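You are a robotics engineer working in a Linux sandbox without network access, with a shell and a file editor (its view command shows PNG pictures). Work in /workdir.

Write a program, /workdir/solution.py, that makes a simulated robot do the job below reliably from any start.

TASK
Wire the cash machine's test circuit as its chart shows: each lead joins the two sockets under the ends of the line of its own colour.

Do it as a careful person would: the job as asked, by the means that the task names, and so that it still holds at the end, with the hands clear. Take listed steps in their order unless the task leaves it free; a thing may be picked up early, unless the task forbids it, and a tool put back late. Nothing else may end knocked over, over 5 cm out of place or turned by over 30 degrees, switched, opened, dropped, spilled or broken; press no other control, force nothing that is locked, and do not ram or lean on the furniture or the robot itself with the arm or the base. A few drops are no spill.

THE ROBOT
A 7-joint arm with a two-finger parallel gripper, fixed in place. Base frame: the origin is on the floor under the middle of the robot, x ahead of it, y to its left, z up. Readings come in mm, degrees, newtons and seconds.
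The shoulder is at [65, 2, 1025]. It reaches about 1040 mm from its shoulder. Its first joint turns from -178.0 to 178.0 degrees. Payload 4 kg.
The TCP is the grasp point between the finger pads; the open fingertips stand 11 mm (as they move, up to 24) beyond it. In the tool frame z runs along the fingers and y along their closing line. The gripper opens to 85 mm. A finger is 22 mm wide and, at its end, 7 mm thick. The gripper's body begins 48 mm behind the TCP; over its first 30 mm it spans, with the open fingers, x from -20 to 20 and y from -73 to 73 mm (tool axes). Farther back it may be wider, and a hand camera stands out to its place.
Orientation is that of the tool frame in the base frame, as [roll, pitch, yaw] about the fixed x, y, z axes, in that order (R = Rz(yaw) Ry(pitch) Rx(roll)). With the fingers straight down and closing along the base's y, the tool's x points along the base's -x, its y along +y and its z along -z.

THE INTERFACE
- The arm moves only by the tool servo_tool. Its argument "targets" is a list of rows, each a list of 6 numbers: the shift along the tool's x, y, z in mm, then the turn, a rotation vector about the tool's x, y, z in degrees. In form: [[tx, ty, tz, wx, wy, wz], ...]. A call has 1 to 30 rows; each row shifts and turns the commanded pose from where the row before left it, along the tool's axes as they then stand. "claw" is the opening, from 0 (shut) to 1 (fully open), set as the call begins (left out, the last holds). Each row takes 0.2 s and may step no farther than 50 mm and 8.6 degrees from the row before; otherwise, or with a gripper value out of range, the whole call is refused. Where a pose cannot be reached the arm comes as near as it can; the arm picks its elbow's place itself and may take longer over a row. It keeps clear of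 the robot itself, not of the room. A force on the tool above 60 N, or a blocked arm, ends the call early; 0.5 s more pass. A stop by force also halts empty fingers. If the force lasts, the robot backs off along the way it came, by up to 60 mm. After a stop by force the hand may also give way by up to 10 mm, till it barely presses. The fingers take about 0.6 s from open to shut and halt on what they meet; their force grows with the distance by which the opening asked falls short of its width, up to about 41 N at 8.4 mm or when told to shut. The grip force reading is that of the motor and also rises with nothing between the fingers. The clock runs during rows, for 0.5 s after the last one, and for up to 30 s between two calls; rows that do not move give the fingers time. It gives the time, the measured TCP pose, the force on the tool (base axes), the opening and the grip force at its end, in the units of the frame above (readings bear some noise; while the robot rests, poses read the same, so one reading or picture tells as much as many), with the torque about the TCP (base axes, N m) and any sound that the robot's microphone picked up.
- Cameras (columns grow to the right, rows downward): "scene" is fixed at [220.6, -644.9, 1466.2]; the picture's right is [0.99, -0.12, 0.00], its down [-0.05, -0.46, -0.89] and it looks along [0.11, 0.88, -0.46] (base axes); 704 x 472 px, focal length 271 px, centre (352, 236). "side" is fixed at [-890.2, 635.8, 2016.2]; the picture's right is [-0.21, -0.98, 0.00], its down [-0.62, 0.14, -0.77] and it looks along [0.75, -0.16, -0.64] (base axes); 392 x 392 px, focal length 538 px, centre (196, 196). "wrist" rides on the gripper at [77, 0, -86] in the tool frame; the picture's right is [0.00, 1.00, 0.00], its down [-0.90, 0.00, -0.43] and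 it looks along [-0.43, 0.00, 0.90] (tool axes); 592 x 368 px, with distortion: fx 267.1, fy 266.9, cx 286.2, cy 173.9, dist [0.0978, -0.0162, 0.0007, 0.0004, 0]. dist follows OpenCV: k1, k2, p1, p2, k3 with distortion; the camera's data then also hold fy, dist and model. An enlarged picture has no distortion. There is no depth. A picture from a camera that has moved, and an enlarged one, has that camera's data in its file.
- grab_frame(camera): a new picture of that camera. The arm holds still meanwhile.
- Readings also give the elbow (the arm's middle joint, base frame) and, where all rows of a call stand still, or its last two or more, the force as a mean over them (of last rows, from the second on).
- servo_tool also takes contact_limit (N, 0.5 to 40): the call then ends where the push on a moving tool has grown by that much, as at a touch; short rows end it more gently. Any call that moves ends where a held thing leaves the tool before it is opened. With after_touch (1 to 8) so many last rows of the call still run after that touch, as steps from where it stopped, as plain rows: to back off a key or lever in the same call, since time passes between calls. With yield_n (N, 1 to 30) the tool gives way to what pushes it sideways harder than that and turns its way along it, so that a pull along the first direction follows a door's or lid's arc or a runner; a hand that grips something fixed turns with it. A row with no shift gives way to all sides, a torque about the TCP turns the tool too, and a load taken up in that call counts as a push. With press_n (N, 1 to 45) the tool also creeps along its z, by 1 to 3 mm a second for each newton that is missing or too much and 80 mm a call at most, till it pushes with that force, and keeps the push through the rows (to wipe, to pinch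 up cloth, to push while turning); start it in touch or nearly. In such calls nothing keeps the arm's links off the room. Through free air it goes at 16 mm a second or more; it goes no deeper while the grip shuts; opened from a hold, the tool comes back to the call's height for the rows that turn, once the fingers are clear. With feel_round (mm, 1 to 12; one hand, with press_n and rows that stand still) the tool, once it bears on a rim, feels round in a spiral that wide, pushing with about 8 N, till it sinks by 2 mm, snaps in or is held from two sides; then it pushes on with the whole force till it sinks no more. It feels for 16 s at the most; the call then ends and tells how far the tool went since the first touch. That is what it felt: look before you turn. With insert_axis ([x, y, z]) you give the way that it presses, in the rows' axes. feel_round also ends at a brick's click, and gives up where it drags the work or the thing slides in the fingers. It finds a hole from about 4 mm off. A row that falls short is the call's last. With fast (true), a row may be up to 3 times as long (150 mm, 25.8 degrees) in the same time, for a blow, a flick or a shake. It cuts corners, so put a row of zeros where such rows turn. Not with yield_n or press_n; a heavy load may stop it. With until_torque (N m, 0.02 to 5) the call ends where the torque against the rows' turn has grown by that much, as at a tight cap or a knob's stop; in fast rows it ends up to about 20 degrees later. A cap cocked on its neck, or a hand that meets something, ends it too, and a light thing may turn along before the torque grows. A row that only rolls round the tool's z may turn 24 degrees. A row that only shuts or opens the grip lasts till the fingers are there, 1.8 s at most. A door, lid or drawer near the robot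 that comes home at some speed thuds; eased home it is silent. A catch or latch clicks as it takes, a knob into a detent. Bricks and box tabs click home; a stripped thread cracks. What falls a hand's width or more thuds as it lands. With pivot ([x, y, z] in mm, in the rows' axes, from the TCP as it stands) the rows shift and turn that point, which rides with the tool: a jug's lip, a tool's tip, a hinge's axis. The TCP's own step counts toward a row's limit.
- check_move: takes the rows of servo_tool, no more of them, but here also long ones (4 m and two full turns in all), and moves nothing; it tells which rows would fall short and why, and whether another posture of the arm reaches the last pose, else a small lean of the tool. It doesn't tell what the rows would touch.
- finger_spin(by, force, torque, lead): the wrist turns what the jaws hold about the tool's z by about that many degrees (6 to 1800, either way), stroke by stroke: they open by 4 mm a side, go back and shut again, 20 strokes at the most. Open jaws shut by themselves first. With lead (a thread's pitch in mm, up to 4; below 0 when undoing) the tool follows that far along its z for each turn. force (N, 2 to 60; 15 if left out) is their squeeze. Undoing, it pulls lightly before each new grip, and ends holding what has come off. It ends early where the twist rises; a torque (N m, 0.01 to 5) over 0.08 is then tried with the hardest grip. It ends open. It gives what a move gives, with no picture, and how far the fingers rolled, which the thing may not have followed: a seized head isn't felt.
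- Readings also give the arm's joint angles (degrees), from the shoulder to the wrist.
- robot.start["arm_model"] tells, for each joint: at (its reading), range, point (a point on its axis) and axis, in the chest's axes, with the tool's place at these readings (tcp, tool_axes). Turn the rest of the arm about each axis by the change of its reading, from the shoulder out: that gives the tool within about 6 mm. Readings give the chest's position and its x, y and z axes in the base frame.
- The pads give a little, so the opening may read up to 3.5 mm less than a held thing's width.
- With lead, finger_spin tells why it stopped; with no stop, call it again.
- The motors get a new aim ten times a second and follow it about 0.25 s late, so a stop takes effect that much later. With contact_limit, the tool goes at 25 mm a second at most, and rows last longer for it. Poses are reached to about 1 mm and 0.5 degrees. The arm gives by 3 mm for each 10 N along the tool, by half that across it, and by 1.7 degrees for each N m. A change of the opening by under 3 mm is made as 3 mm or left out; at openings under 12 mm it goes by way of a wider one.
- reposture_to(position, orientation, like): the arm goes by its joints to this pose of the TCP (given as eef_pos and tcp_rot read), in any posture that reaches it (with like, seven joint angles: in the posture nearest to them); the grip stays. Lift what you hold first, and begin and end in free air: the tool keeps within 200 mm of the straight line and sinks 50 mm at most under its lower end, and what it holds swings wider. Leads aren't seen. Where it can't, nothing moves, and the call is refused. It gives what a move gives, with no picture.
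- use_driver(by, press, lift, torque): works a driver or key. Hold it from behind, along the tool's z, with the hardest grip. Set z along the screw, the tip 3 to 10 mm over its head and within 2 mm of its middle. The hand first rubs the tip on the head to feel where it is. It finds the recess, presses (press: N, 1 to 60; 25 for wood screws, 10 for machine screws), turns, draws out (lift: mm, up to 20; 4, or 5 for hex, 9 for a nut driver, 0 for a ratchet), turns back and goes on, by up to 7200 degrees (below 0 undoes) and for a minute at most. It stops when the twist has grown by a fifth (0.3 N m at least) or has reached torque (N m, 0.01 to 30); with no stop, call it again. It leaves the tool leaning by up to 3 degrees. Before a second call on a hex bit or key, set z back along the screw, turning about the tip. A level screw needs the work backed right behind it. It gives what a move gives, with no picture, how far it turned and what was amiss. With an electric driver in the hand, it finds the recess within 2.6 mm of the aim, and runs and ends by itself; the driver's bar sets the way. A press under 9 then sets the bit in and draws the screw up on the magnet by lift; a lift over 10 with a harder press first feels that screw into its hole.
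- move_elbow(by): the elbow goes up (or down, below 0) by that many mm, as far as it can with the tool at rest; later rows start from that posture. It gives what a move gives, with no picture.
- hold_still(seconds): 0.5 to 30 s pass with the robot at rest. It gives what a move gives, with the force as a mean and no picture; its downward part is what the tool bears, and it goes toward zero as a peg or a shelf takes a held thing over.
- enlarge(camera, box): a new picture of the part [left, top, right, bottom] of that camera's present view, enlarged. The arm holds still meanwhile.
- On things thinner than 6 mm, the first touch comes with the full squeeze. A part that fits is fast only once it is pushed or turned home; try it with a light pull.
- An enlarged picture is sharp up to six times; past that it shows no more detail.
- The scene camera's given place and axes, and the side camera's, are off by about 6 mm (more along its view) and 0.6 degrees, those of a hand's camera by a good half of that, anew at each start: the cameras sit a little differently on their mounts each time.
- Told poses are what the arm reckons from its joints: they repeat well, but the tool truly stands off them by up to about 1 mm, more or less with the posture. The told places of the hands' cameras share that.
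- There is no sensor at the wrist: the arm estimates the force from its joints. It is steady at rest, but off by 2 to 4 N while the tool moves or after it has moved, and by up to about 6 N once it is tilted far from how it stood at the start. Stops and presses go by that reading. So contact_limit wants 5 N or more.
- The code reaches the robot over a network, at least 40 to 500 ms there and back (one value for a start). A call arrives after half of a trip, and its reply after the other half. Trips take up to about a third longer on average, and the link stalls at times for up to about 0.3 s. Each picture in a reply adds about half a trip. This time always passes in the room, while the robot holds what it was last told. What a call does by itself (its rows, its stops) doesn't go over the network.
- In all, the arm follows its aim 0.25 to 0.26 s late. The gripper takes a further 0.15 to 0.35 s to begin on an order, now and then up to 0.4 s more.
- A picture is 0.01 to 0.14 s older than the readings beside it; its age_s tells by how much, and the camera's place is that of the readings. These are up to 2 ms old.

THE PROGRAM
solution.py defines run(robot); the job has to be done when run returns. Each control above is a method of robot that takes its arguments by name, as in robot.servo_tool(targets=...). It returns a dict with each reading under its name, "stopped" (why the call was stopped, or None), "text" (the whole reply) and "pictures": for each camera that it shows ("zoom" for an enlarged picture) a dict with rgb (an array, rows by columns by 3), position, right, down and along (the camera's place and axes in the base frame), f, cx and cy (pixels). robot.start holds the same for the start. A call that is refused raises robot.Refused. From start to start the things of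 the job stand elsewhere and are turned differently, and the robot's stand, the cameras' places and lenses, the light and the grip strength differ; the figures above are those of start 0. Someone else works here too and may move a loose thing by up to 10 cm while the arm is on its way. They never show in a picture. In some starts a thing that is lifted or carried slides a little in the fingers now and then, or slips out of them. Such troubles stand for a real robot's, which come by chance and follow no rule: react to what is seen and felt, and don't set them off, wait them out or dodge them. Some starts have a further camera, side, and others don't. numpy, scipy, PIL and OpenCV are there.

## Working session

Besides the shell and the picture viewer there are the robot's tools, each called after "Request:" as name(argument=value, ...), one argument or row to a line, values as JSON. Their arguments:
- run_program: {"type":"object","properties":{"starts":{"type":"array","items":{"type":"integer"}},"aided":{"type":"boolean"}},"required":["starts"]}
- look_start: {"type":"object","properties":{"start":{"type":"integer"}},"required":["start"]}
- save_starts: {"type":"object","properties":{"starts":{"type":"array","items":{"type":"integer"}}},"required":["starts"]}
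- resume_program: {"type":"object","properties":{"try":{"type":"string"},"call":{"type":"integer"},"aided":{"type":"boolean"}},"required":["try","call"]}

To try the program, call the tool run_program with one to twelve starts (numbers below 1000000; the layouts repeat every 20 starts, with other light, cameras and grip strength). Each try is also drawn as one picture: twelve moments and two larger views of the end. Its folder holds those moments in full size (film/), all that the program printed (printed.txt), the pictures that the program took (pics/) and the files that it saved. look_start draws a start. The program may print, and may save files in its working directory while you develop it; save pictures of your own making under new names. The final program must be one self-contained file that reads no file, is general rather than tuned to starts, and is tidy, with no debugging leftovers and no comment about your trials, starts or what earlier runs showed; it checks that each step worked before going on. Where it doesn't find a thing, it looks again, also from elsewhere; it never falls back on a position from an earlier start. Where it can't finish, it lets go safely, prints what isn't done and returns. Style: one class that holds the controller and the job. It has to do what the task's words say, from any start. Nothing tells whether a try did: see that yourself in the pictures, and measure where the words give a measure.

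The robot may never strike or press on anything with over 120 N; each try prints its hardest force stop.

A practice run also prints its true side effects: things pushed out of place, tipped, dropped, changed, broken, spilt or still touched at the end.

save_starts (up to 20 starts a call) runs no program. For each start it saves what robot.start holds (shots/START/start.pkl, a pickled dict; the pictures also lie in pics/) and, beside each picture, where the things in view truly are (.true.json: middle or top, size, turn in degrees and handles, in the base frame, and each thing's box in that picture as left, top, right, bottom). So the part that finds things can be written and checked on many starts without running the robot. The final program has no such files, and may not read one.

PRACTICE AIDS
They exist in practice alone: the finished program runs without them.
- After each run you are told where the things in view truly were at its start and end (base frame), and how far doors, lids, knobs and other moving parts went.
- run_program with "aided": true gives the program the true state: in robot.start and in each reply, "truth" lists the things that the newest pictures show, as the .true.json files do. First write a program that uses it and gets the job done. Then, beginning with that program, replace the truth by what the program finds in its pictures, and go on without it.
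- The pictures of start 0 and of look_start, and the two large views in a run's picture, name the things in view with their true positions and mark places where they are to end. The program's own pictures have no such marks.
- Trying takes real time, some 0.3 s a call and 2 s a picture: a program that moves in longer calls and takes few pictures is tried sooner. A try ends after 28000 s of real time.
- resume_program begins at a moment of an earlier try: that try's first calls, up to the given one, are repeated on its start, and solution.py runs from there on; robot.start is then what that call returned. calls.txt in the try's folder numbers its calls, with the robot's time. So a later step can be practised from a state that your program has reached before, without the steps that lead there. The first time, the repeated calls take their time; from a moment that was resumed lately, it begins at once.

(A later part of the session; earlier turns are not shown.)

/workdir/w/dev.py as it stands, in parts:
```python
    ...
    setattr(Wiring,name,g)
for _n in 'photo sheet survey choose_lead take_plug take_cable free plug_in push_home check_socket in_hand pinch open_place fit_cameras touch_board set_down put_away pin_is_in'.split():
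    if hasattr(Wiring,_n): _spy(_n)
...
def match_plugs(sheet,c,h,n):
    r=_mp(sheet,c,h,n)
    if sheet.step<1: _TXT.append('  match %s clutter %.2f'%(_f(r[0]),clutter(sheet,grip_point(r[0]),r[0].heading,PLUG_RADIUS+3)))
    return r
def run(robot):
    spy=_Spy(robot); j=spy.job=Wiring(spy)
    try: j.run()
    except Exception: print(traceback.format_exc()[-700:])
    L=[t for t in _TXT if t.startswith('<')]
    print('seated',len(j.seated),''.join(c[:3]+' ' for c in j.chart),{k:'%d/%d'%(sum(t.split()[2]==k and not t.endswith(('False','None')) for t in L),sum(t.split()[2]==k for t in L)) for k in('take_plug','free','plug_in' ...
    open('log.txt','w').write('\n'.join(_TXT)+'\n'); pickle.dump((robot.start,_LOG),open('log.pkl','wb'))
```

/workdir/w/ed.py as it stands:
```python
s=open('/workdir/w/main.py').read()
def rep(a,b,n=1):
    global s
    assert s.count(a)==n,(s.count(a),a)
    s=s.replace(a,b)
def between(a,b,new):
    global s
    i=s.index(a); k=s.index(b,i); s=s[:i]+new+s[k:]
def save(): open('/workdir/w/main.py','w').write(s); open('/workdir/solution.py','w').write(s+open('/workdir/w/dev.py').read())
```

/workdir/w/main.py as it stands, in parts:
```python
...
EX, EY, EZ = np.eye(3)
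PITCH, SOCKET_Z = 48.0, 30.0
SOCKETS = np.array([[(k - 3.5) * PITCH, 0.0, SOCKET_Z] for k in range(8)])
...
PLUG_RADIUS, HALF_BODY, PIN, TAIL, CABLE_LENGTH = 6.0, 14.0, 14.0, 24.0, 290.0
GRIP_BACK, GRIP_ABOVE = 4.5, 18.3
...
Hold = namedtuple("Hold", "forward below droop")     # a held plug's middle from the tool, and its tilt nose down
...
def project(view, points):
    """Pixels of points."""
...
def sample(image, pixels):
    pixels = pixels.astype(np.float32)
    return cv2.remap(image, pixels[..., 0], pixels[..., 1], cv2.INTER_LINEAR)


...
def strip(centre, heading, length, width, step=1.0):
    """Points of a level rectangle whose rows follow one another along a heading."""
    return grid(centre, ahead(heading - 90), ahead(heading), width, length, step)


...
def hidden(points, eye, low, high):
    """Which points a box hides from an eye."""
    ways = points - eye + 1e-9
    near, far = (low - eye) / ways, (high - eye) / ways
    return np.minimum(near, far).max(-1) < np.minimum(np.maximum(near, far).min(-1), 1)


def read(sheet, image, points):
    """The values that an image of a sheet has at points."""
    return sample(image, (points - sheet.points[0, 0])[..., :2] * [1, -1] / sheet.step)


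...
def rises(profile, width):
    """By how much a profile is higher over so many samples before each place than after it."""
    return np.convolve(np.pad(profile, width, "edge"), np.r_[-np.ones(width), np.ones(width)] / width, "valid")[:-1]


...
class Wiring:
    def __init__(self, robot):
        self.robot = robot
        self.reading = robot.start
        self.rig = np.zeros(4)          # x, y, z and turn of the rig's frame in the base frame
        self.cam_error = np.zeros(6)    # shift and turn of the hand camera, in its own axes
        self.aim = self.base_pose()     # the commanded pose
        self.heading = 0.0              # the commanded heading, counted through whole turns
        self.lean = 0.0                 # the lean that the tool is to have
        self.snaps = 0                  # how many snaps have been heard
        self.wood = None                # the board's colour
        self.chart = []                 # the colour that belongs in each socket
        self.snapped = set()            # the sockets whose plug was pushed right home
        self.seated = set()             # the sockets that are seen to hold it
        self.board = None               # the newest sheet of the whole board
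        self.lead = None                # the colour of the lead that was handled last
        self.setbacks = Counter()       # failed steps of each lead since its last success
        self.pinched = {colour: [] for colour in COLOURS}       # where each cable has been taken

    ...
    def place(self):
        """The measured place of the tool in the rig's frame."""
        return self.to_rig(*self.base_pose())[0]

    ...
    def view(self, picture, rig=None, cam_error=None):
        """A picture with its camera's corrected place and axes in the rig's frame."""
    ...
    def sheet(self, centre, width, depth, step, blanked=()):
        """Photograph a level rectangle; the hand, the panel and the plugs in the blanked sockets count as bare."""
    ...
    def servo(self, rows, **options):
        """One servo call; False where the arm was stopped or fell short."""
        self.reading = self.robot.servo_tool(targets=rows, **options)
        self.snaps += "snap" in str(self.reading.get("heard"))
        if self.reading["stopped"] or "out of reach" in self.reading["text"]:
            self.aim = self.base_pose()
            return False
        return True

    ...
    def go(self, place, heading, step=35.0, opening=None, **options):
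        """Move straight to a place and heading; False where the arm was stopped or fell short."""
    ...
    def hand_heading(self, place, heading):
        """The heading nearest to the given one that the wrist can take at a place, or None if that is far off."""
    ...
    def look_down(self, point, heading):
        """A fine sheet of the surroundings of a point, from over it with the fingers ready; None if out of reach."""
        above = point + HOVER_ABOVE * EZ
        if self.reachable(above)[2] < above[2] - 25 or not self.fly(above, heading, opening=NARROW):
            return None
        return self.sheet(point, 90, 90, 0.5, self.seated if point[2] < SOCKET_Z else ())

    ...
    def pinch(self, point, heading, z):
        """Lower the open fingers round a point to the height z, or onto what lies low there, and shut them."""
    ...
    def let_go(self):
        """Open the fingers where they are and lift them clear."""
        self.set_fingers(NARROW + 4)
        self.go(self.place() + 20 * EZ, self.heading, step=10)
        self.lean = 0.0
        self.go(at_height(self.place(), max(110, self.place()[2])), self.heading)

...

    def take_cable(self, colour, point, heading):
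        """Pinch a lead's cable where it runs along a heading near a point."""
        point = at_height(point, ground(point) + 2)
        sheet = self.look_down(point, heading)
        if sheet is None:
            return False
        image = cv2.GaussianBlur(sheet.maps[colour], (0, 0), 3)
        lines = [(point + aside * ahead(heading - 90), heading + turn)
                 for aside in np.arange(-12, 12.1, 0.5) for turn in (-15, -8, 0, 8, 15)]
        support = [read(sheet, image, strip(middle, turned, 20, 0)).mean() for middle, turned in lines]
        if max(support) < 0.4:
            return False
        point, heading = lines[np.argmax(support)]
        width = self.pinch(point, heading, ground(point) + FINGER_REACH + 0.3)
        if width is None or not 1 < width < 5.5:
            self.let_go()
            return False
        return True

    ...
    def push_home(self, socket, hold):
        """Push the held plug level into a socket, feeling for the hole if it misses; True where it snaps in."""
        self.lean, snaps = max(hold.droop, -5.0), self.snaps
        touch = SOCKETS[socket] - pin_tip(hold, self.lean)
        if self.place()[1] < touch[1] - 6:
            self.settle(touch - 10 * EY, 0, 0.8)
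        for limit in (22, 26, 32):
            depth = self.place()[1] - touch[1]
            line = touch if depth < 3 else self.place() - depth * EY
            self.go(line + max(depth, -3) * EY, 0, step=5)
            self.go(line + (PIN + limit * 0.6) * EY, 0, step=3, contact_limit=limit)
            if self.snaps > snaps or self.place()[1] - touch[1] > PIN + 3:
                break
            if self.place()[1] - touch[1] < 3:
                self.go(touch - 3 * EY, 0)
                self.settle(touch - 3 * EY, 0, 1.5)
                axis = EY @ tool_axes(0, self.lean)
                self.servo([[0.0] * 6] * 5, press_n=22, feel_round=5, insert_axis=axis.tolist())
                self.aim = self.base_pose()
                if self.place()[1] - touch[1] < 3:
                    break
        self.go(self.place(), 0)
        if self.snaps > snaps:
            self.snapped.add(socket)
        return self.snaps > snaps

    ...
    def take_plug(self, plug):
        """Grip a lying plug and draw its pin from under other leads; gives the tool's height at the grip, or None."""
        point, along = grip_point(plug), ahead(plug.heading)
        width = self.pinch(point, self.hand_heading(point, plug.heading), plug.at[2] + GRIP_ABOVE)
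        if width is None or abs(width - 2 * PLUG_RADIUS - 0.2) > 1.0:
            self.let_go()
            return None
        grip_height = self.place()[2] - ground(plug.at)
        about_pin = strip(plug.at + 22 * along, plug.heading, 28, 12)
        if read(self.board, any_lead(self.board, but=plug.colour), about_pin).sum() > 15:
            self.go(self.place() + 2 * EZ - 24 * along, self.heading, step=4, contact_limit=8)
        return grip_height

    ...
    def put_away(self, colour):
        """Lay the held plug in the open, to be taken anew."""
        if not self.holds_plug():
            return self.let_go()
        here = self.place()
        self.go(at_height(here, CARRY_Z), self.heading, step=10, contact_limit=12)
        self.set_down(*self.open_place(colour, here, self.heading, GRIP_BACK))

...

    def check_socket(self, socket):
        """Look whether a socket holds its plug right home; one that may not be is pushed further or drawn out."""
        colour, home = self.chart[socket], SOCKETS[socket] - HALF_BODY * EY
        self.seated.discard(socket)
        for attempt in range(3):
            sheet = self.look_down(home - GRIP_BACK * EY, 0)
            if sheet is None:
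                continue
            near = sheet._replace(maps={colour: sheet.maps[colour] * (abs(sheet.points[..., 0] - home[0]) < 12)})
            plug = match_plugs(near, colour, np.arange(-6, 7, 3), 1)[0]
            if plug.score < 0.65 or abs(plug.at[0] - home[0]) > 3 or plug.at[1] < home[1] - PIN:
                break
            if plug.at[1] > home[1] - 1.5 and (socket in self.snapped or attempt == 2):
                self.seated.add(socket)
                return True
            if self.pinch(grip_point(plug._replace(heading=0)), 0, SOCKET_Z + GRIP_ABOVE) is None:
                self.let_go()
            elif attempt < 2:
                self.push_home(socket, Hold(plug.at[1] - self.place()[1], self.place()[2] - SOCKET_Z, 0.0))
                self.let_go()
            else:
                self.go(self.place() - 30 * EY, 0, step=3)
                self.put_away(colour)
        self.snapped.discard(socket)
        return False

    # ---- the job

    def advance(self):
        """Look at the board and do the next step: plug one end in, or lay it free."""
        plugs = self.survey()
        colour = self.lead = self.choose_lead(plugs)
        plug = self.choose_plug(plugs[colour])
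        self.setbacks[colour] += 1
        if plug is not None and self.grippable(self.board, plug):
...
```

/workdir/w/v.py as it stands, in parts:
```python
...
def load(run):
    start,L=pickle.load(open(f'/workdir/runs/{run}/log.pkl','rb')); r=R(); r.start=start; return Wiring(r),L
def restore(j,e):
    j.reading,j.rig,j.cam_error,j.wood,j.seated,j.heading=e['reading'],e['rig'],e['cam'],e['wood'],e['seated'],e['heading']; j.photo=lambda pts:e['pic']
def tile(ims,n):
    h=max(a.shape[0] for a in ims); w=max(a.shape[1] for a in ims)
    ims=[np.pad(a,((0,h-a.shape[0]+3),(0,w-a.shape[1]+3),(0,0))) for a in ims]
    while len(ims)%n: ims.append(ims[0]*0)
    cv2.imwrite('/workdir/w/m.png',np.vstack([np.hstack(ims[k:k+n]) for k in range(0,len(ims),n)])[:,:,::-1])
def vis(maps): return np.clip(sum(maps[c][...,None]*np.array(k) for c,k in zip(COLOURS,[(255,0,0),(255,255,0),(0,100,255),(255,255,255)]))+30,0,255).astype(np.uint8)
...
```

View /workdir/w/m.png

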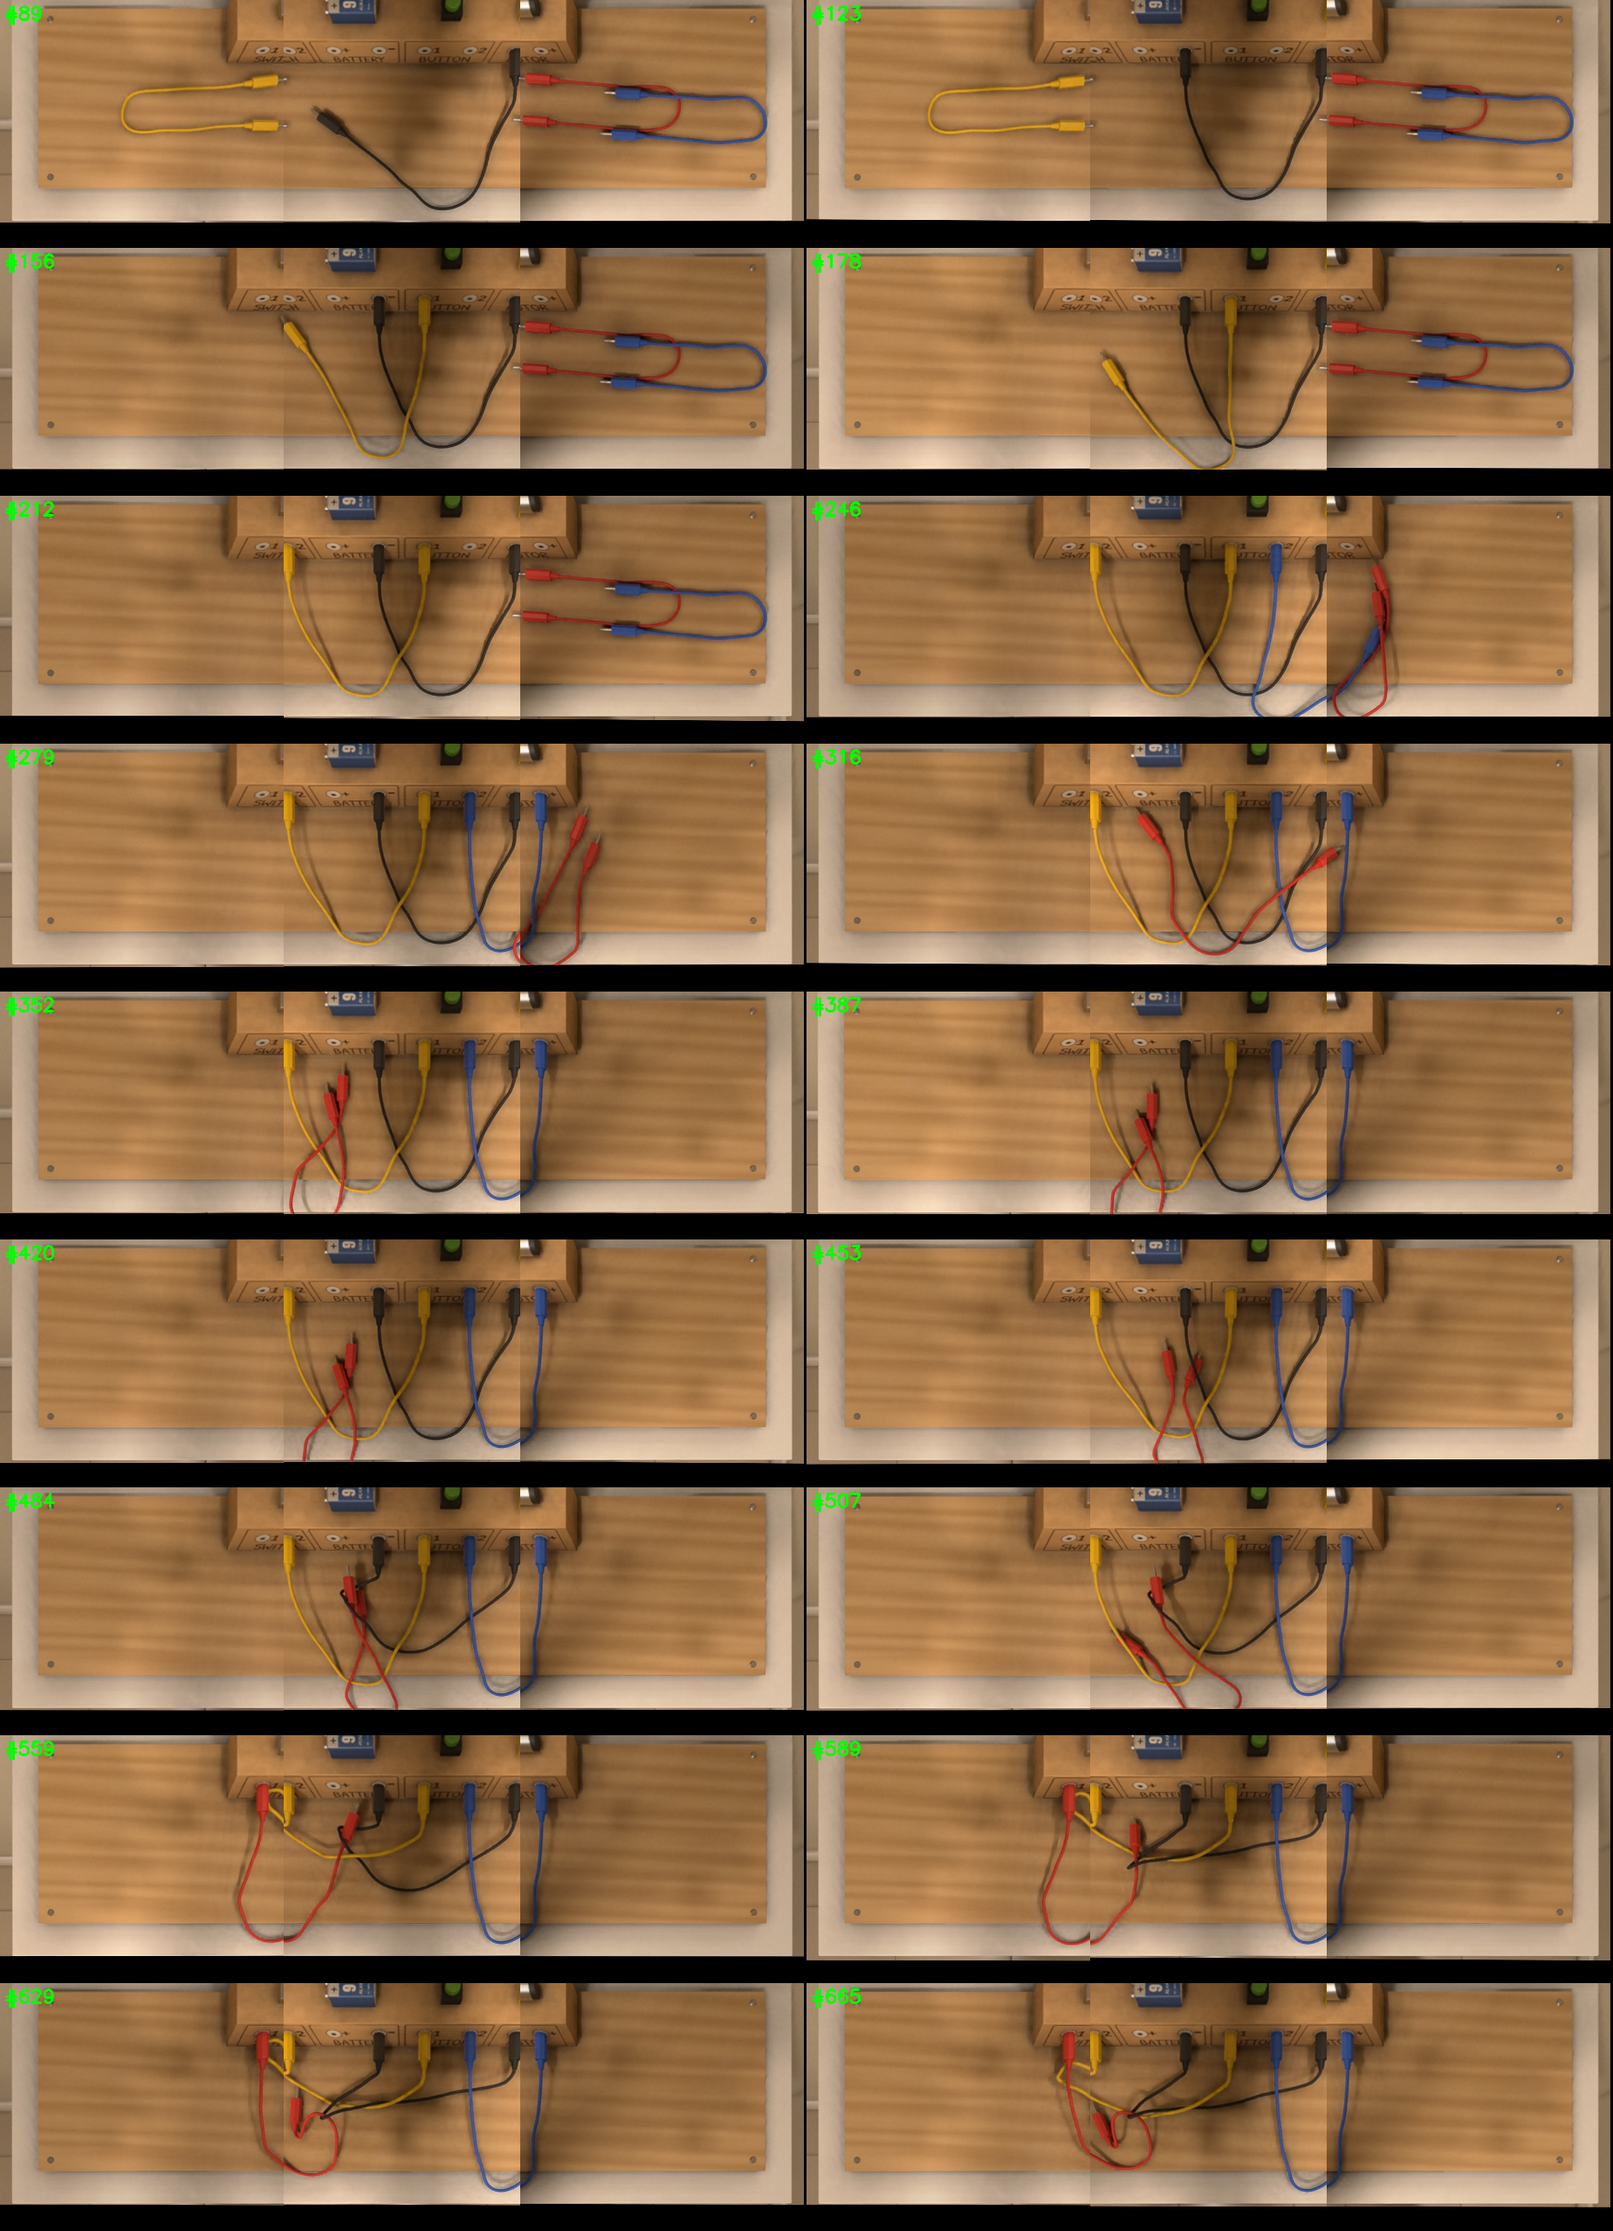

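```bash
cd /workdir/w && cat > c4.py <<'E'
from v import *
import glob,os
for run in [os.path.basename(p) for a in sys.argv[1:] for p in sorted(glob.glob('../runs/'+a+'*'))]:
    j,L=load(run); out={}
    for e in L:
        if 'check_socket' in e['who'][:3]:
            restore(j,e); sh=j.sheet(*e['args']); k=int(round(e['args'][0][0]/48+3.5)); c=['red','yellow','red','black','yellow','blue','black','blue'][k]
            line=strip(SOCKETS[k]-32*EY,0,28,12,0.25); own=read(sh,sh.maps[c],line)
            w=own.mean(1)*12; r=-rises(w,10)
            out.setdefault(k,[]).append('%.1f'%line[r.argmax(),0,1])
    print(run[:11].ljust(11),' | '.join(' '.join(out[k]) for k in sorted(out)))
E
python3 c4.py 016_start3 016_start2 018
python3 - <<'E'
from v import *
j,L=load('018_start14'); ims=[]
for e in L:
    if 50<e['n']<70 and 'survey' not in e['who'][:3]: ims.append(e['pic']['rgb'][::-1,::-1].copy())
tile(ims[-2:],2)
E
```

```text
016_start3  
016_start2  
018_start1  
018_start12 
018_start14 
018_start16 
018_start17 
018_start18 
018_start19 
018_start5  
018_start7  
018_start9  
```

View /workdir/w/m.png

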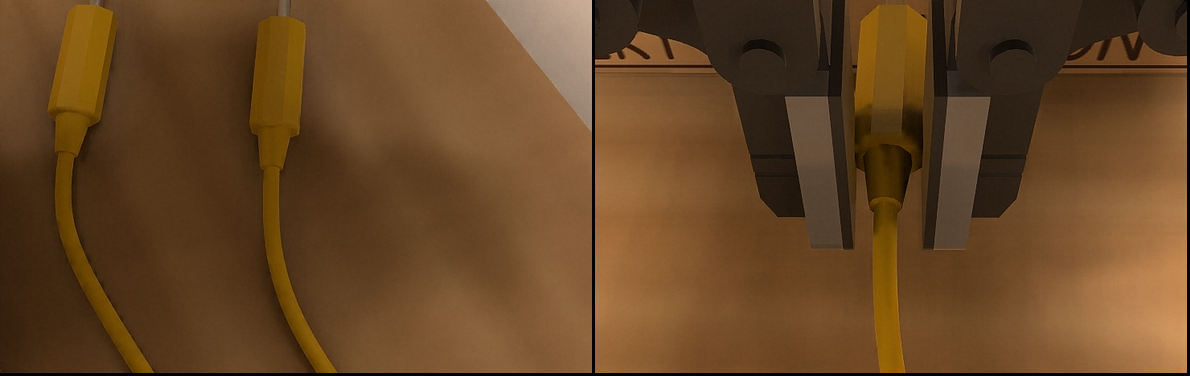

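```bash
cd /workdir/w && sed -i "s/e\['who'\]\[:3\]:/e['who']:/" c4.py && python3 c4.py 016_start3 016_start2 018; grep "survey\|match" ../runs/018_start14/log.txt | cut -c1-260 | head -14
python3 - <<'E'
from v import *
j,L=load('018_start14'); ims=[]
for e in L:
    if 'look_down' in e['who'] and len(ims)<16:
        restore(j,e); sh=j.sheet(*e['args']); ims+= [cv2.resize(x,None,fx=1.2,fy=1.2) for x in (sample(e['pic']['rgb'],project(j.view(e['pic']),sh.points)),vis(sh.maps))]
tile(ims,8); print(j.wood)
E
```

```text
016_start3  -29.2 -29.0 | -29.0 -29.0 | -28.8 -28.8 | -29.8 -29.8 | -29.0 -29.0 | -28.8 -28.5 | -28.0 -26.8 | -28.5 -28.8
016_start2  -29.2 -28.8 | -29.0 -29.0 | -28.8 -29.0 | -28.0 -27.8 | -29.0 -29.0 | -28.8 -28.5 | -27.8 -28.0 | -28.8 -28.5
018_start1  -28.8 -29.0 | -29.2 -29.2 | -28.8 -28.5 | -28.2 -28.2 | -29.2 -29.0 | -29.2 -29.2 | -28.0 -37.0 | -29.0 -29.0
018_start12 -28.8 -28.5 | -28.8 -28.8 | -28.5 -28.5 | -37.0 -26.8 | -29.2 -29.0 | -28.8 -28.8 | -28.5 -28.2 | -28.8 -28.8
018_start14 -28.8 -28.8 | -28.8 -29.0 | -28.5 -28.8 | -36.8 -36.8 | -29.0 -29.0 | -28.8 -28.2 | -28.0 -28.0 | -28.5 -28.8
018_start16 -29.0 -28.8 | -29.0 -29.0 | -29.0 -29.0 | -28.0 -28.0 | -29.0 -28.8 | -28.5 -28.5 | -37.0 -37.0 | -28.5 -28.5
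018_start17 -29.0 -29.0 | -29.0 -29.2 | -28.5 -28.8 | -27.2 -27.8 | -28.8 -28.8 | -28.2 -28.0 | -37.0 -25.8 | -28.5 -28.5
018_start18 -29.0 -29.0 | -29.0 -29.2 | -28.5 -28.8 | -28.5 -37.0 | -29.0 -29.0 | -28.5 -28.8 | -28.8 -28.2 | -28.5 -29.0
018_start19 -29.2 -29.0 | -29.0 -29.0 | -28.8 -28.2 | -37.0 -28.0 | -29.0 -29.0 | -29.0 -28.5 | -28.0 -27.5 | -28.5 -29.0
018_start5  -29.0 -29.0 | -29.0 -29.2 | -28.8 -28.5 | -27.8 -28.0 | -29.2 -29.0 | -28.8 -28.8 | -28.0 -26.2 | -28.2 -28.5
018_start7  -31.8 -28.8 -29.2 | -29.2 -43.5 | -34.0 -44.8 -29.0 | -28.8 -45.0 | -29.0 -29.2 | -28.5 -28.2 | -28.0 -28.0 | -28.8 -29.0
018_start9  -29.5 -29.2 | -29.5 -29.2 | -29.5 -29.5 | -28.5 -28.5 | -29.0 -29.0 | -28.8 -29.0 | -28.0 -36.8 | -28.2 -28.8
< #22 survey [] = {}
< #55 survey [] = {[red1.33(171.5,-32.0,6)h90 red1.32(171.4,-80.0,6)h90] [yellow1.26(-163.9,-83.1,6)h-120 yellow1.25(-137.0,-43.7,6)h-120] [blue1.30(267.3,31.0,6)h80 blue1.29(259.3,-16.1,6)h80] [black1.17(-252.4,-18.0,6)h-100 black0.97(-240.6,28.1,6)h-100]}
  match yellow0.97(-171.8,-76.4,6)h-118 clutter 0.00
< #82 survey [] = {[red1.33(171.1,-32.0,6)h90 red1.32(171.0,-79.8,6)h90] [yellow1.33(-95.0,-54.0,6)h20 yellow1.22(18.6,-55.5,6)h-20] [blue1.31(266.7,31.0,6)h80 blue1.29(259.0,-16.2,6)h80] [black1.07(-252.5,-17.7,6)h-100 black0.98(-240.5,28.3,6)h-100]}
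  match yellow1.37(18.4,-54.6,6)h-16 clutter 0.00
  match yellow1.36(23.9,-13.6,30)h0 clutter 0.00
< #113 survey [] = {[red1.32(171.4,-79.3,6)h90 red1.30(171.4,-31.4,6)h90] [yellow1.23(-88.7,-55.6,6)h30] [blue1.30(259.5,-16.0,6)h80 blue1.30(267.5,31.0,6)h80] [black1.04(-252.3,-18.0,6)h-100 black0.99(-239.8,28.0,6)h-100]}
  match yellow1.37(-87.8,-54.3,6)h26 clutter 0.00
  match yellow1.34(-119.6,-13.3,30)h0 clutter 0.00
< #145 survey [] = {[red1.32(171.2,-31.9,6)h90 red1.31(170.8,-79.6,6)h90] [blue1.30(267.3,31.0,6)h80 blue1.30(259.2,-16.0,6)h80] [black1.07(-252.6,-17.8,6)h-100 black0.95(-240.3,28.4,6)h-100]}
  match black1.29(-250.3,-18.5,6)h-104 clutter 0.00
  match black1.21(120.1,-13.4,30)h0 clutter 0.00
< #178 survey [] = {[red1.34(171.3,-80.0,6)h90 red1.33(171.3,-32.0,6)h90] [blue1.30(260.1,-17.0,6)h80 blue1.30(266.5,31.0,6)h80] [black1.01(-94.2,-84.8,6)h60]}
  match black1.19(-92.3,-84.2,6)h58 clutter 0.17
[158. 113.  69.]
```

View /workdir/w/m.png

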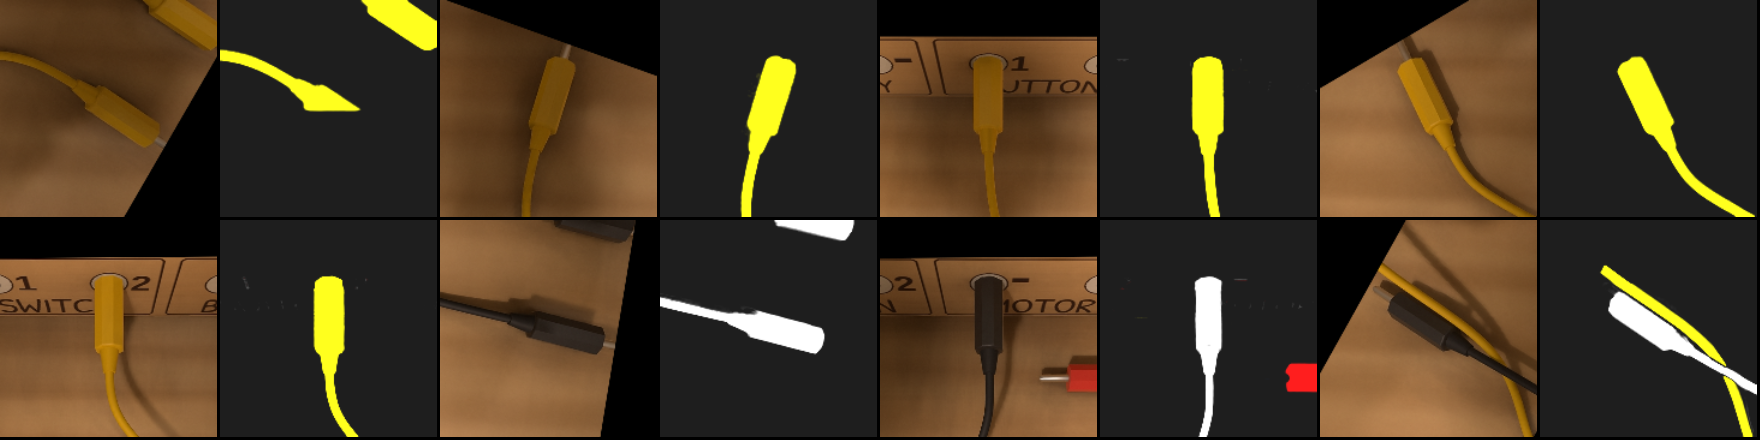

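```bash
cd /workdir/w && python3 - <<'E'
from ed import *
rep("    return np.minimum(near, far).max(-1) < np.minimum(np.maximum(near, far).min(-1), 1)",
    "    return np.maximum(np.minimum(near, far).max(-1), 0) < np.minimum(np.maximum(near, far).min(-1), 1)")
rep("        self.snapped = set()            # the sockets whose plug was pushed right home\n",
    "        self.pushed = set()             # the sockets whose plug was pushed right home, with no pop heard since\n")
rep("            self.snapped.add(socket)\n","            self.pushed.add(socket)\n")
rep('''        self.snaps += "snap" in str(self.reading.get("heard"))
''','''        heard = str(self.reading.get("heard"))
        self.snaps += "snap" in heard
        if "pop" in heard:
            self.pushed.clear()
''')
between('    def check_socket','    # ---- the job','''    def stands_out(self, socket):
        """By how much the plug that is seen in a socket is short of home; None if the right plug isn't seen there."""
        colour, home = self.chart[socket], SOCKETS[socket] - HALF_BODY * EY
        sheet = self.look_down(home - GRIP_BACK * EY, 0)
        if sheet is None:
            return None
        near = sheet._replace(maps={colour: sheet.maps[colour] * (abs(sheet.points[..., 0] - home[0]) < 12)})
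        plug = match_plugs(near, colour, np.arange(-6, 7, 3), 1)[0]
        aside, short, _ = home - plug.at
        return short if plug.score > 0.65 and abs(aside) < 3 and short < PIN else None

    def check_socket(self, socket):
        """Make sure that a socket holds its plug right home; a doubtful one is felt, pushed again or drawn out."""
        self.seated.discard(socket)
        for attempt in range(3):
            short = self.stands_out(socket)
            if short is None and socket not in self.pushed:
                break
            if short is not None and short < 1.5 and socket in self.pushed:
                self.seated.add(socket)
                return True
            middle = SOCKETS[socket] - (HALF_BODY + (short or 0)) * EY
            self.pushed.discard(socket)
            if not self.pinch_plug(middle - GRIP_BACK * EY, 0):
                continue
            if attempt == 2:
                self.go(self.place() - 30 * EY, 0, step=3)
                self.put_away(self.chart[socket])
                break
            self.push_home(socket, Hold(middle[1] - self.place()[1], self.place()[2] - SOCKET_Z, 0.0))
            self.pushed.add(socket)
            self.let_go()
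            if short is None:
                self.seated.add(socket)
                return True
        return False

''')
rep('''        width = self.pinch(point, self.hand_heading(point, plug.heading), plug.at[2] + GRIP_ABOVE)
        if width is None or abs(width - 2 * PLUG_RADIUS - 0.2) > 1.0:
            self.let_go()
            return None
''','''        if not self.pinch_plug(point, self.hand_heading(point, plug.heading)):
            return None
''')
rep('''    def take_cable(self''','''    def pinch_plug(self, point, heading):
        """Shut the fingers on a plug's body at a point; they let go again unless they feel its width."""
        width = self.pinch(point, heading, point[2] + GRIP_ABOVE)
        if width is None or abs(width - 2 * PLUG_RADIUS - 0.2) > 1.0:
            self.let_go()
            return False
        return True

    def take_cable(self''')
save()
d=open('dev.py').read()
d=d.replace("pin_is_in'","pin_is_in stands_out'").replace("j.snapped","j.pushed")
open('dev.py','w').write(d); save()
E
sed -i "s/if 'check_socket' in e\['who'\]:/if 'check_socket' in e['who'] or 'stands_out' in e['who']:/" c4.py; cd ..; python3 -c "import solution"
```

```text
(no output)
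```

Request:
run_program(
  starts=[27,24,30,22,23,34,20,35],
)

```text
start 27: the program ran to its end; ended at 590 s after 397 calls; force stops 0; side effects: none; picture: runs/019_start27/film.png
truly, at the start (base frame, mm): red lead middle [697.0, 128.0, 758.0]; red plug middle [614.0, 187.0, 762.0], turned 41.0 degrees; red plug middle [650.0, 219.0, 762.0], turned 41.0 degrees; yellow lead middle [337.0, 487.0, 758.0]; yellow plug middle [395.0, 403.0, 762.0], turned 48.0 degrees; yellow plug middle [427.0, 439.0, 762.0], turned 49.0 degrees; black lead middle [256.0, 510.0, 760.0]; black plug middle [353.0, 472.0, 763.0], turned 77.0 degrees; black plug middle [356.0, 520.0, 763.0], turned 75.0 degrees; blue lead middle [758.0, 47.0, 759.0]; blue plug middle [674.0, 105.0, 762.0], turned 42.0 degrees; blue plug middle [710.0, 135.0, 763.0], turned 38.0 degrees
truly, at the end (base frame, mm): red lead middle [396.0, 351.0, 769.0]; red plug middle [428.0, 453.0, 786.0], turned -45.0 degrees; red plug middle [496.0, 385.0, 786.0], turned -39.0 degrees; yellow lead middle [448.0, 304.0, 770.0]; yellow plug middle [564.0, 318.0, 786.0], turned 136.0 degrees; yellow plug middle [462.0, 420.0, 786.0], turned 136.0 degrees; black lead middle [514.0, 237.0, 769.0]; black plug middle [631.0, 249.0, 786.0], turned 135.0 degrees; black plug middle [530.0, 352.0, 786.0], turned 136.0 degrees; blue lead middle [560.0, 189.0, 769.0]; blue plug middle [598.0, 284.0, 786.0], turned -45.0 degrees; blue plug middle [665.0, 216.0, 786.0], turned -45.0 degrees
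Done: all eight plugs are in their sockets.
seated 8 red yel red bla yel blu bla blu  {'take_plug': '8/9', 'free': '2/2', 'plug_in': '8/8', 'push_home': '8/8', 'check_socket': '16/16'} snapped 8 feel 0 cpu 17

start 24: the program ran to its end; ended at 522 s after 337 calls; force stops 0; side effects: none; picture: runs/019_start24/film.png
truly, at the start (base frame, mm): red lead middle [654.0, 78.0, 759.0]; red plug middle [560.0, 116.0, 762.0], turned 54.0 degrees; red plug middle [588.0, 156.0, 762.0], turned 54.0 degrees; yellow lead middle [249.0, 507.0, 758.0]; yellow plug middle [279.0, 424.0, 762.0], turned 13.0 degrees; yellow plug middle [326.0, 435.0, 762.0], turned 13.0 degrees; black lead middle [212.0, 597.0, 758.0]; black plug middle [277.0, 519.0, 762.0], turned 53.0 degrees; black plug middle [306.0, 557.0, 762.0], turned 53.0 degrees; blue lead middle [714.0, 44.0, 759.0]; blue plug middle [664.0, 133.0, 763.0], turned 12.0 degrees; blue plug middle [710.0, 146.0, 762.0], turned 16.0 degrees
truly, at the end (base frame, mm): red lead middle [329.0, 348.0, 770.0]; red plug middle [357.0, 453.0, 786.0], turned -43.0 degrees; red plug middle [425.0, 386.0, 786.0], turned -46.0 degrees; yellow lead middle [390.0, 296.0, 769.0]; yellow plug middle [493.0, 318.0, 786.0], turned 136.0 degrees; yellow plug middle [391.0, 419.0, 786.0], turned 137.0 degrees; black lead middle [443.0, 237.0, 769.0]; black plug middle [561.0, 250.0, 786.0], turned 136.0 degrees; black plug middle [459.0, 352.0, 786.0], turned 137.0 degrees; blue lead middle [497.0, 179.0, 769.0]; blue plug middle [527.0, 284.0, 786.0], turned -45.0 degrees; blue plug middle [595.0, 216.0, 786.0], turned -43.0 degrees
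Done: all eight plugs are in their sockets.
seated 8 red yel red bla yel blu bla blu  {'take_plug': '8/8', 'free': '0/0', 'plug_in': '8/8', 'push_home': '8/8', 'check_socket': '16/16'} snapped 8 feel 0 cpu 14

start 30: the program ran to its end; ended at 551 s after 360 calls; force stops 0; side effects: none; picture: runs/019_start30/film.png
truly, at the start (base frame, mm): red lead middle [520.0, 46.0, 758.0]; red plug middle [455.0, 125.0, 762.0], turned 26.0 degrees; red plug middle [498.0, 145.0, 762.0], turned 26.0 degrees; yellow lead middle [72.0, 452.0, 759.0]; yellow plug middle [147.0, 383.0, 762.0], turned 61.0 degrees; yellow plug middle [171.0, 424.0, 763.0], turned 58.0 degrees; black lead middle [159.0, 428.0, 758.0]; black plug middle [202.0, 336.0, 762.0], turned 39.0 degrees; black plug middle [240.0, 366.0, 762.0], turned 39.0 degrees; blue lead middle [641.0, -1.0, 758.0]; blue plug middle [573.0, 74.0, 762.0], turned 29.0 degrees; blue plug middle [615.0, 97.0, 762.0], turned 29.0 degrees
truly, at the end (base frame, mm): red lead middle [254.0, 281.0, 768.0]; red plug middle [287.0, 383.0, 786.0], turned -44.0 degrees; red plug middle [355.0, 315.0, 786.0], turned -35.0 degrees; yellow lead middle [308.0, 233.0, 768.0]; yellow plug middle [422.0, 247.0, 786.0], turned 136.0 degrees; yellow plug middle [321.0, 349.0, 786.0], turned 137.0 degrees; black lead middle [373.0, 166.0, 769.0]; black plug middle [490.0, 179.0, 786.0], turned 136.0 degrees; black plug middle [389.0, 281.0, 786.0], turned 136.0 degrees; blue lead middle [422.0, 112.0, 768.0]; blue plug middle [456.0, 213.0, 786.0], turned -44.0 degrees; blue plug middle [524.0, 145.0, 786.0], turned -38.0 degrees
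Done: all eight plugs are in their sockets.
seated 8 red yel red bla yel blu bla blu  {'take_plug': '8/8', 'free': '1/1', 'plug_in': '8/8', 'push_home': '8/8', 'check_socket': '16/16'} snapped 8 feel 0 cpu 15

start 22: the program ran to its end; ended at 601 s after 398 calls; force stops 0; side effects: none; picture: runs/019_start22/film.png
truly, at the start (base frame, mm): red lead middle [633.0, 231.0, 758.0]; red plug middle [560.0, 302.0, 762.0], turned 32.0 degrees; red plug middle [601.0, 327.0, 762.0], turned 31.0 degrees; yellow lead middle [294.0, 561.0, 759.0]; yellow plug middle [375.0, 495.0, 762.0], turned 72.0 degrees; yellow plug middle [390.0, 541.0, 762.0], turned 72.0 degrees; black lead middle [222.0, 613.0, 758.0]; black plug middle [277.0, 527.0, 762.0], turned 46.0 degrees; black plug middle [311.0, 562.0, 762.0], turned 46.0 degrees; blue lead middle [655.0, 142.0, 759.0]; blue plug middle [596.0, 226.0, 762.0], turned 22.0 degrees; blue plug middle [642.0, 243.0, 762.0], turned 19.0 degrees
truly, at the end (base frame, mm): red lead middle [361.0, 456.0, 769.0]; red plug middle [393.0, 559.0, 786.0], turned -44.0 degrees; red plug middle [461.0, 492.0, 786.0], turned -40.0 degrees; yellow lead middle [410.0, 413.0, 767.0]; yellow plug middle [529.0, 424.0, 786.0], turned 137.0 degrees; yellow plug middle [427.0, 525.0, 786.0], turned 137.0 degrees; black lead middle [480.0, 345.0, 769.0]; black plug middle [596.0, 356.0, 786.0], turned 137.0 degrees; black plug middle [494.0, 458.0, 786.0], turned 138.0 degrees; blue lead middle [515.0, 316.0, 804.0]; blue plug middle [561.0, 388.0, 786.0], turned -43.0 degrees; blue plug middle [630.0, 322.0, 786.0], turned -46.0 degrees
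Done: all eight plugs are in their sockets.
seated 8 red yel red bla yel blu bla blu  {'take_plug': '9/9', 'free': '1/1', 'plug_in': '8/9', 'push_home': '8/8', 'check_socket': '16/16'} snapped 8 feel 0 cpu 17

start 23: the program ran to its end; ended at 676 s after 380 calls; force stops 0; side effects: none; picture: runs/019_start23/film.png
truly, at the start (base frame, mm): red lead middle [588.0, 129.0, 758.0]; red plug middle [497.0, 175.0, 762.0], turned 50.0 degrees; red plug middle [528.0, 212.0, 762.0], turned 50.0 degrees; yellow lead middle [218.0, 456.0, 758.0]; yellow plug middle [281.0, 376.0, 762.0], turned 52.0 degrees; yellow plug middle [311.0, 414.0, 762.0], turned 52.0 degrees; black lead middle [162.0, 521.0, 760.0]; black plug middle [229.0, 444.0, 762.0], turned 54.0 degrees; black plug middle [257.0, 483.0, 762.0], turned 54.0 degrees; blue lead middle [686.0, 94.0, 759.0]; blue plug middle [594.0, 138.0, 763.0], turned 47.0 degrees; blue plug middle [625.0, 175.0, 762.0], turned 50.0 degrees
truly, at the end (base frame, mm): red lead middle [255.0, 350.0, 769.0]; red plug middle [287.0, 454.0, 786.0], turned -44.0 degrees; red plug middle [355.0, 386.0, 786.0], turned -43.0 degrees; yellow lead middle [306.0, 304.0, 770.0]; yellow plug middle [422.0, 318.0, 786.0], turned 136.0 degrees; yellow plug middle [321.0, 420.0, 786.0], turned 137.0 degrees; black lead middle [372.0, 238.0, 768.0]; black plug middle [490.0, 250.0, 786.0], turned 136.0 degrees; black plug middle [388.0, 352.0, 786.0], turned 137.0 degrees; blue lead middle [422.0, 205.0, 776.0]; blue plug middle [456.0, 284.0, 786.0], turned -44.0 degrees; blue plug middle [524.0, 216.0, 786.0], turned -44.0 degrees
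Done: all eight plugs are in their sockets.
seated 8 red yel red bla yel blu bla blu  {'take_plug': '8/8', 'free': '2/2', 'plug_in': '8/8', 'push_home': '8/8', 'check_socket': '16/16'} snapped 8 feel 0 cpu 17

start 34: the program ran to its end; ended at 586 s after 358 calls; force stops 0; side effects: none; picture: runs/019_start34/film.png
truly, at the start (base frame, mm): red lead middle [670.0, 79.0, 758.0]; red plug middle [583.0, 132.0, 762.0], turned 45.0 degrees; red plug middle [617.0, 166.0, 762.0], turned 45.0 degrees; yellow lead middle [322.0, 447.0, 758.0]; yellow plug middle [346.0, 360.0, 762.0], turned 11.0 degrees; yellow plug middle [393.0, 370.0, 762.0], turned 11.0 degrees; black lead middle [300.0, 566.0, 758.0]; black plug middle [330.0, 469.0, 762.0], turned 31.0 degrees; black plug middle [372.0, 493.0, 762.0], turned 31.0 degrees; blue lead middle [768.0, 50.0, 758.0]; blue plug middle [690.0, 115.0, 762.0], turned 37.0 degrees; blue plug middle [728.0, 143.0, 762.0], turned 37.0 degrees
truly, at the end (base frame, mm): red lead middle [360.0, 316.0, 768.0]; red plug middle [393.0, 418.0, 786.0], turned -44.0 degrees; red plug middle [461.0, 350.0, 786.0], turned -39.0 degrees; yellow lead middle [425.0, 262.0, 769.0]; yellow plug middle [528.0, 282.0, 786.0], turned 136.0 degrees; yellow plug middle [427.0, 384.0, 786.0], turned 138.0 degrees; black lead middle [480.0, 201.0, 769.0]; black plug middle [596.0, 215.0, 786.0], turned 136.0 degrees; black plug middle [495.0, 316.0, 786.0], turned 136.0 degrees; blue lead middle [528.0, 147.0, 769.0]; blue plug middle [563.0, 248.0, 786.0], turned -44.0 degrees; blue plug middle [630.0, 180.0, 786.0], turned -42.0 degrees
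Done: all eight plugs are in their sockets.
seated 8 red yel red bla yel blu bla blu  {'take_plug': '8/8', 'free': '1/1', 'plug_in': '8/8', 'push_home': '8/8', 'check_socket': '16/16'} snapped 8 feel 0 cpu 15

start 20: the program ran to its end; ended at 637 s after 427 calls; force stops 0; side effects: none; picture: runs/019_start20/film.png
truly, at the start (base frame, mm): red lead middle [611.0, 125.0, 758.0]; red plug middle [514.0, 155.0, 762.0], turned 59.0 degrees; red plug middle [539.0, 196.0, 762.0], turned 59.0 degrees; yellow lead middle [257.0, 506.0, 762.0]; yellow plug middle [312.0, 434.0, 762.0], turned 37.0 degrees; yellow plug middle [351.0, 463.0, 762.0], turned 37.0 degrees; black lead middle [206.0, 566.0, 758.0]; black plug middle [214.0, 465.0, 762.0], turned 18.0 degrees; black plug middle [260.0, 480.0, 762.0], turned 18.0 degrees; blue lead middle [702.0, 93.0, 759.0]; blue plug middle [631.0, 164.0, 763.0], turned 31.0 degrees; blue plug middle [673.0, 193.0, 762.0], turned 26.0 degrees
truly, at the end (base frame, mm): red lead middle [289.0, 387.0, 768.0]; red plug middle [322.0, 489.0, 786.0], turned -44.0 degrees; red plug middle [390.0, 421.0, 786.0], turned 133.0 degrees; yellow lead middle [359.0, 331.0, 772.0]; yellow plug middle [458.0, 353.0, 786.0], turned 136.0 degrees; yellow plug middle [356.0, 455.0, 786.0], turned 138.0 degrees; black lead middle [409.0, 271.0, 770.0]; black plug middle [526.0, 285.0, 786.0], turned 136.0 degrees; black plug middle [423.0, 386.0, 786.0], turned 135.0 degrees; blue lead middle [455.0, 222.0, 769.0]; blue plug middle [492.0, 319.0, 786.0], turned -42.0 degrees; blue plug middle [560.0, 251.0, 786.0], turned -22.0 degrees
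Done: all eight plugs are in their sockets.
seated 8 red yel red bla yel blu bla blu  {'take_plug': '8/8', 'free': '3/3', 'plug_in': '8/8', 'push_home': '8/9', 'check_socket': '16/16'} snapped 8 feel 0 cpu 20

start 35: the program ran to its end; ended at 599 s after 366 calls; force stops 0; side effects: none; picture: runs/019_start35/film.png
truly, at the start (base frame, mm): red lead middle [533.0, 143.0, 764.0]; red plug middle [448.0, 177.0, 762.0], turned 70.0 degrees; red plug middle [465.0, 222.0, 762.0], turned 70.0 degrees; yellow lead middle [141.0, 507.0, 758.0]; yellow plug middle [186.0, 416.0, 762.0], turned 40.0 degrees; yellow plug middle [223.0, 446.0, 762.0], turned 40.0 degrees; black lead middle [157.0, 619.0, 758.0]; black plug middle [194.0, 524.0, 762.0], turned 35.0 degrees; black plug middle [234.0, 551.0, 762.0], turned 35.0 degrees; blue lead middle [563.0, 55.0, 758.0]; blue plug middle [512.0, 143.0, 762.0], turned 16.0 degrees; blue plug middle [558.0, 156.0, 762.0], turned 16.0 degrees
truly, at the end (base frame, mm): red lead middle [245.0, 363.0, 771.0]; red plug middle [287.0, 453.0, 786.0], turned -44.0 degrees; red plug middle [355.0, 386.0, 786.0], turned -47.0 degrees; yellow lead middle [308.0, 303.0, 768.0]; yellow plug middle [422.0, 318.0, 786.0], turned 136.0 degrees; yellow plug middle [321.0, 419.0, 786.0], turned 138.0 degrees; black lead middle [373.0, 237.0, 769.0]; black plug middle [490.0, 250.0, 786.0], turned 136.0 degrees; black plug middle [389.0, 352.0, 786.0], turned 136.0 degrees; blue lead middle [422.0, 183.0, 769.0]; blue plug middle [456.0, 284.0, 786.0], turned -45.0 degrees; blue plug middle [524.0, 216.0, 786.0], turned -42.0 degrees
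Done: all eight plugs are in their sockets.
seated 8 red yel red bla yel blu bla blu  {'take_plug': '8/8', 'free': '1/1', 'plug_in': '8/8', 'push_home': '8/8', 'check_socket': '16/16'} snapped 8 feel 1 cpu 15
```

```bash
cd /workdir && grep -n "heard\|^<.*\(stands_out\|plug_in\|in_hand\|take_plug\|free\|push_home\)\|match.*,30)" runs/019_start22/log.txt | sed 's/stopped in row.*/STOP/' | cut -c1-190 | sed -n '33,110p'; cd w; python3 c4.py 019_start22
```

```text
269:< #236 push_home [5 hold(3.2 21.8 0)] = True
274:< #240 plug_in [blue 5 27.8] = True
278:  match blue1.30(71.9,-13.5,30)h0 clutter 0.00
279:< #243 stands_out [5] = -0.5
298:< #260 take_plug [blue1.30(227.8,-62.8,6)h10] = 24.6
305:< #266 in_hand [blue 24.6] = hold(4.2 18.6 0)
309:    #269 servo_ {'contact_limit': 22} t424 p[169.1, -16.8, 47.5] aim[168.0, -5.0, 48.6] h0 F[0.4, 0.6, -0.6] w11.9 j[33, 30] heard: snap | STOP
311:< #270 push_home [7 hold(4.2 18.6 0)] = True
316:< #274 plug_in [blue 7 24.6] = True
320:  match blue1.28(167.8,-13.5,30)h0 clutter 0.00
321:< #277 stands_out [7] = -0.5
341:< #295 take_plug [red1.23(140.8,-77.9,6)h70] = 28.3
350:< #303 in_hand [red 28.3] = hold(6.3 22.3 -1)
355:    #307 servo_ {'contact_limit': 22} t490 p[-166.9, -18.3, 52.0] aim[-168.0, -6.7, 52.4] h0 F[2.9, -21.0, 6.2] w11.9 j[43, 4] heard: snap
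357:< #308 push_home [0 hold(6.3 22.3 -1)] = True
362:< #312 plug_in [red 0 28.3] = True
366:  match red1.34(-168.0,-13.8,30)h0 clutter 0.00
367:< #315 stands_out [0] = -0.2
387:< #333 take_plug [red1.31(124.0,-81.6,6)h-76] = 28.0
406:< #346 plug_in [red 2 28.0] = False
424:< #363 take_plug [red1.36(2.7,-65.1,6)h-44] = 27.1
431:< #369 in_hand [red 27.1] = hold(1.2 21.1 0)
435:    #372 servo_ {'contact_limit': 22} t580 p[-70.8, -13.3, 50.1] aim[-72.0, -2.0, 51.1] h0 F[0.9, -0.6, -1.9] w11.9 j[31, 9] heard: snap | STOP
437:< #373 push_home [2 hold(1.2 21.1 0)] = True
442:< #377 plug_in [red 2 27.1] = True
446:  match red1.34(-72.1,-13.7,30)h0 clutter 0.00
447:< #380 stands_out [2] = -0.3
451:  match red1.34(-168.5,-13.9,30)h0 clutter 0.00
452:< #382 stands_out [0] = -0.1
456:  match yellow1.34(-119.6,-13.8,30)h0 clutter 0.00
457:< #384 stands_out [1] = -0.2
461:  match red1.34(-71.8,-13.5,30)h0 clutter 0.00
462:< #386 stands_out [2] = -0.5
466:  match black1.22(-24.0,-13.5,30)h0 clutter 0.00
467:< #388 stands_out [3] = -0.5
471:  match yellow1.35(24.0,-13.6,30)h0 clutter 0.00
472:< #390 stands_out [4] = -0.4
476:  match blue1.27(72.0,-14.5,30)h0 clutter 0.00
477:< #392 stands_out [5] = 0.5
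481:  match black1.25(119.8,-13.4,30)h0 clutter 0.00
482:< #394 stands_out [6] = -0.6
486:  match blue1.29(167.5,-13.6,30)h0 clutter 0.00
487:< #396 stands_out [7] = -0.4
019_start22 -29.2 -29.5 | -29.2 -29.2 | -29.0 -29.0 | -27.8 -28.5 | -29.0 -29.0 | -29.0 -30.5 | -28.5 -28.5 | -28.8 -29.0
```

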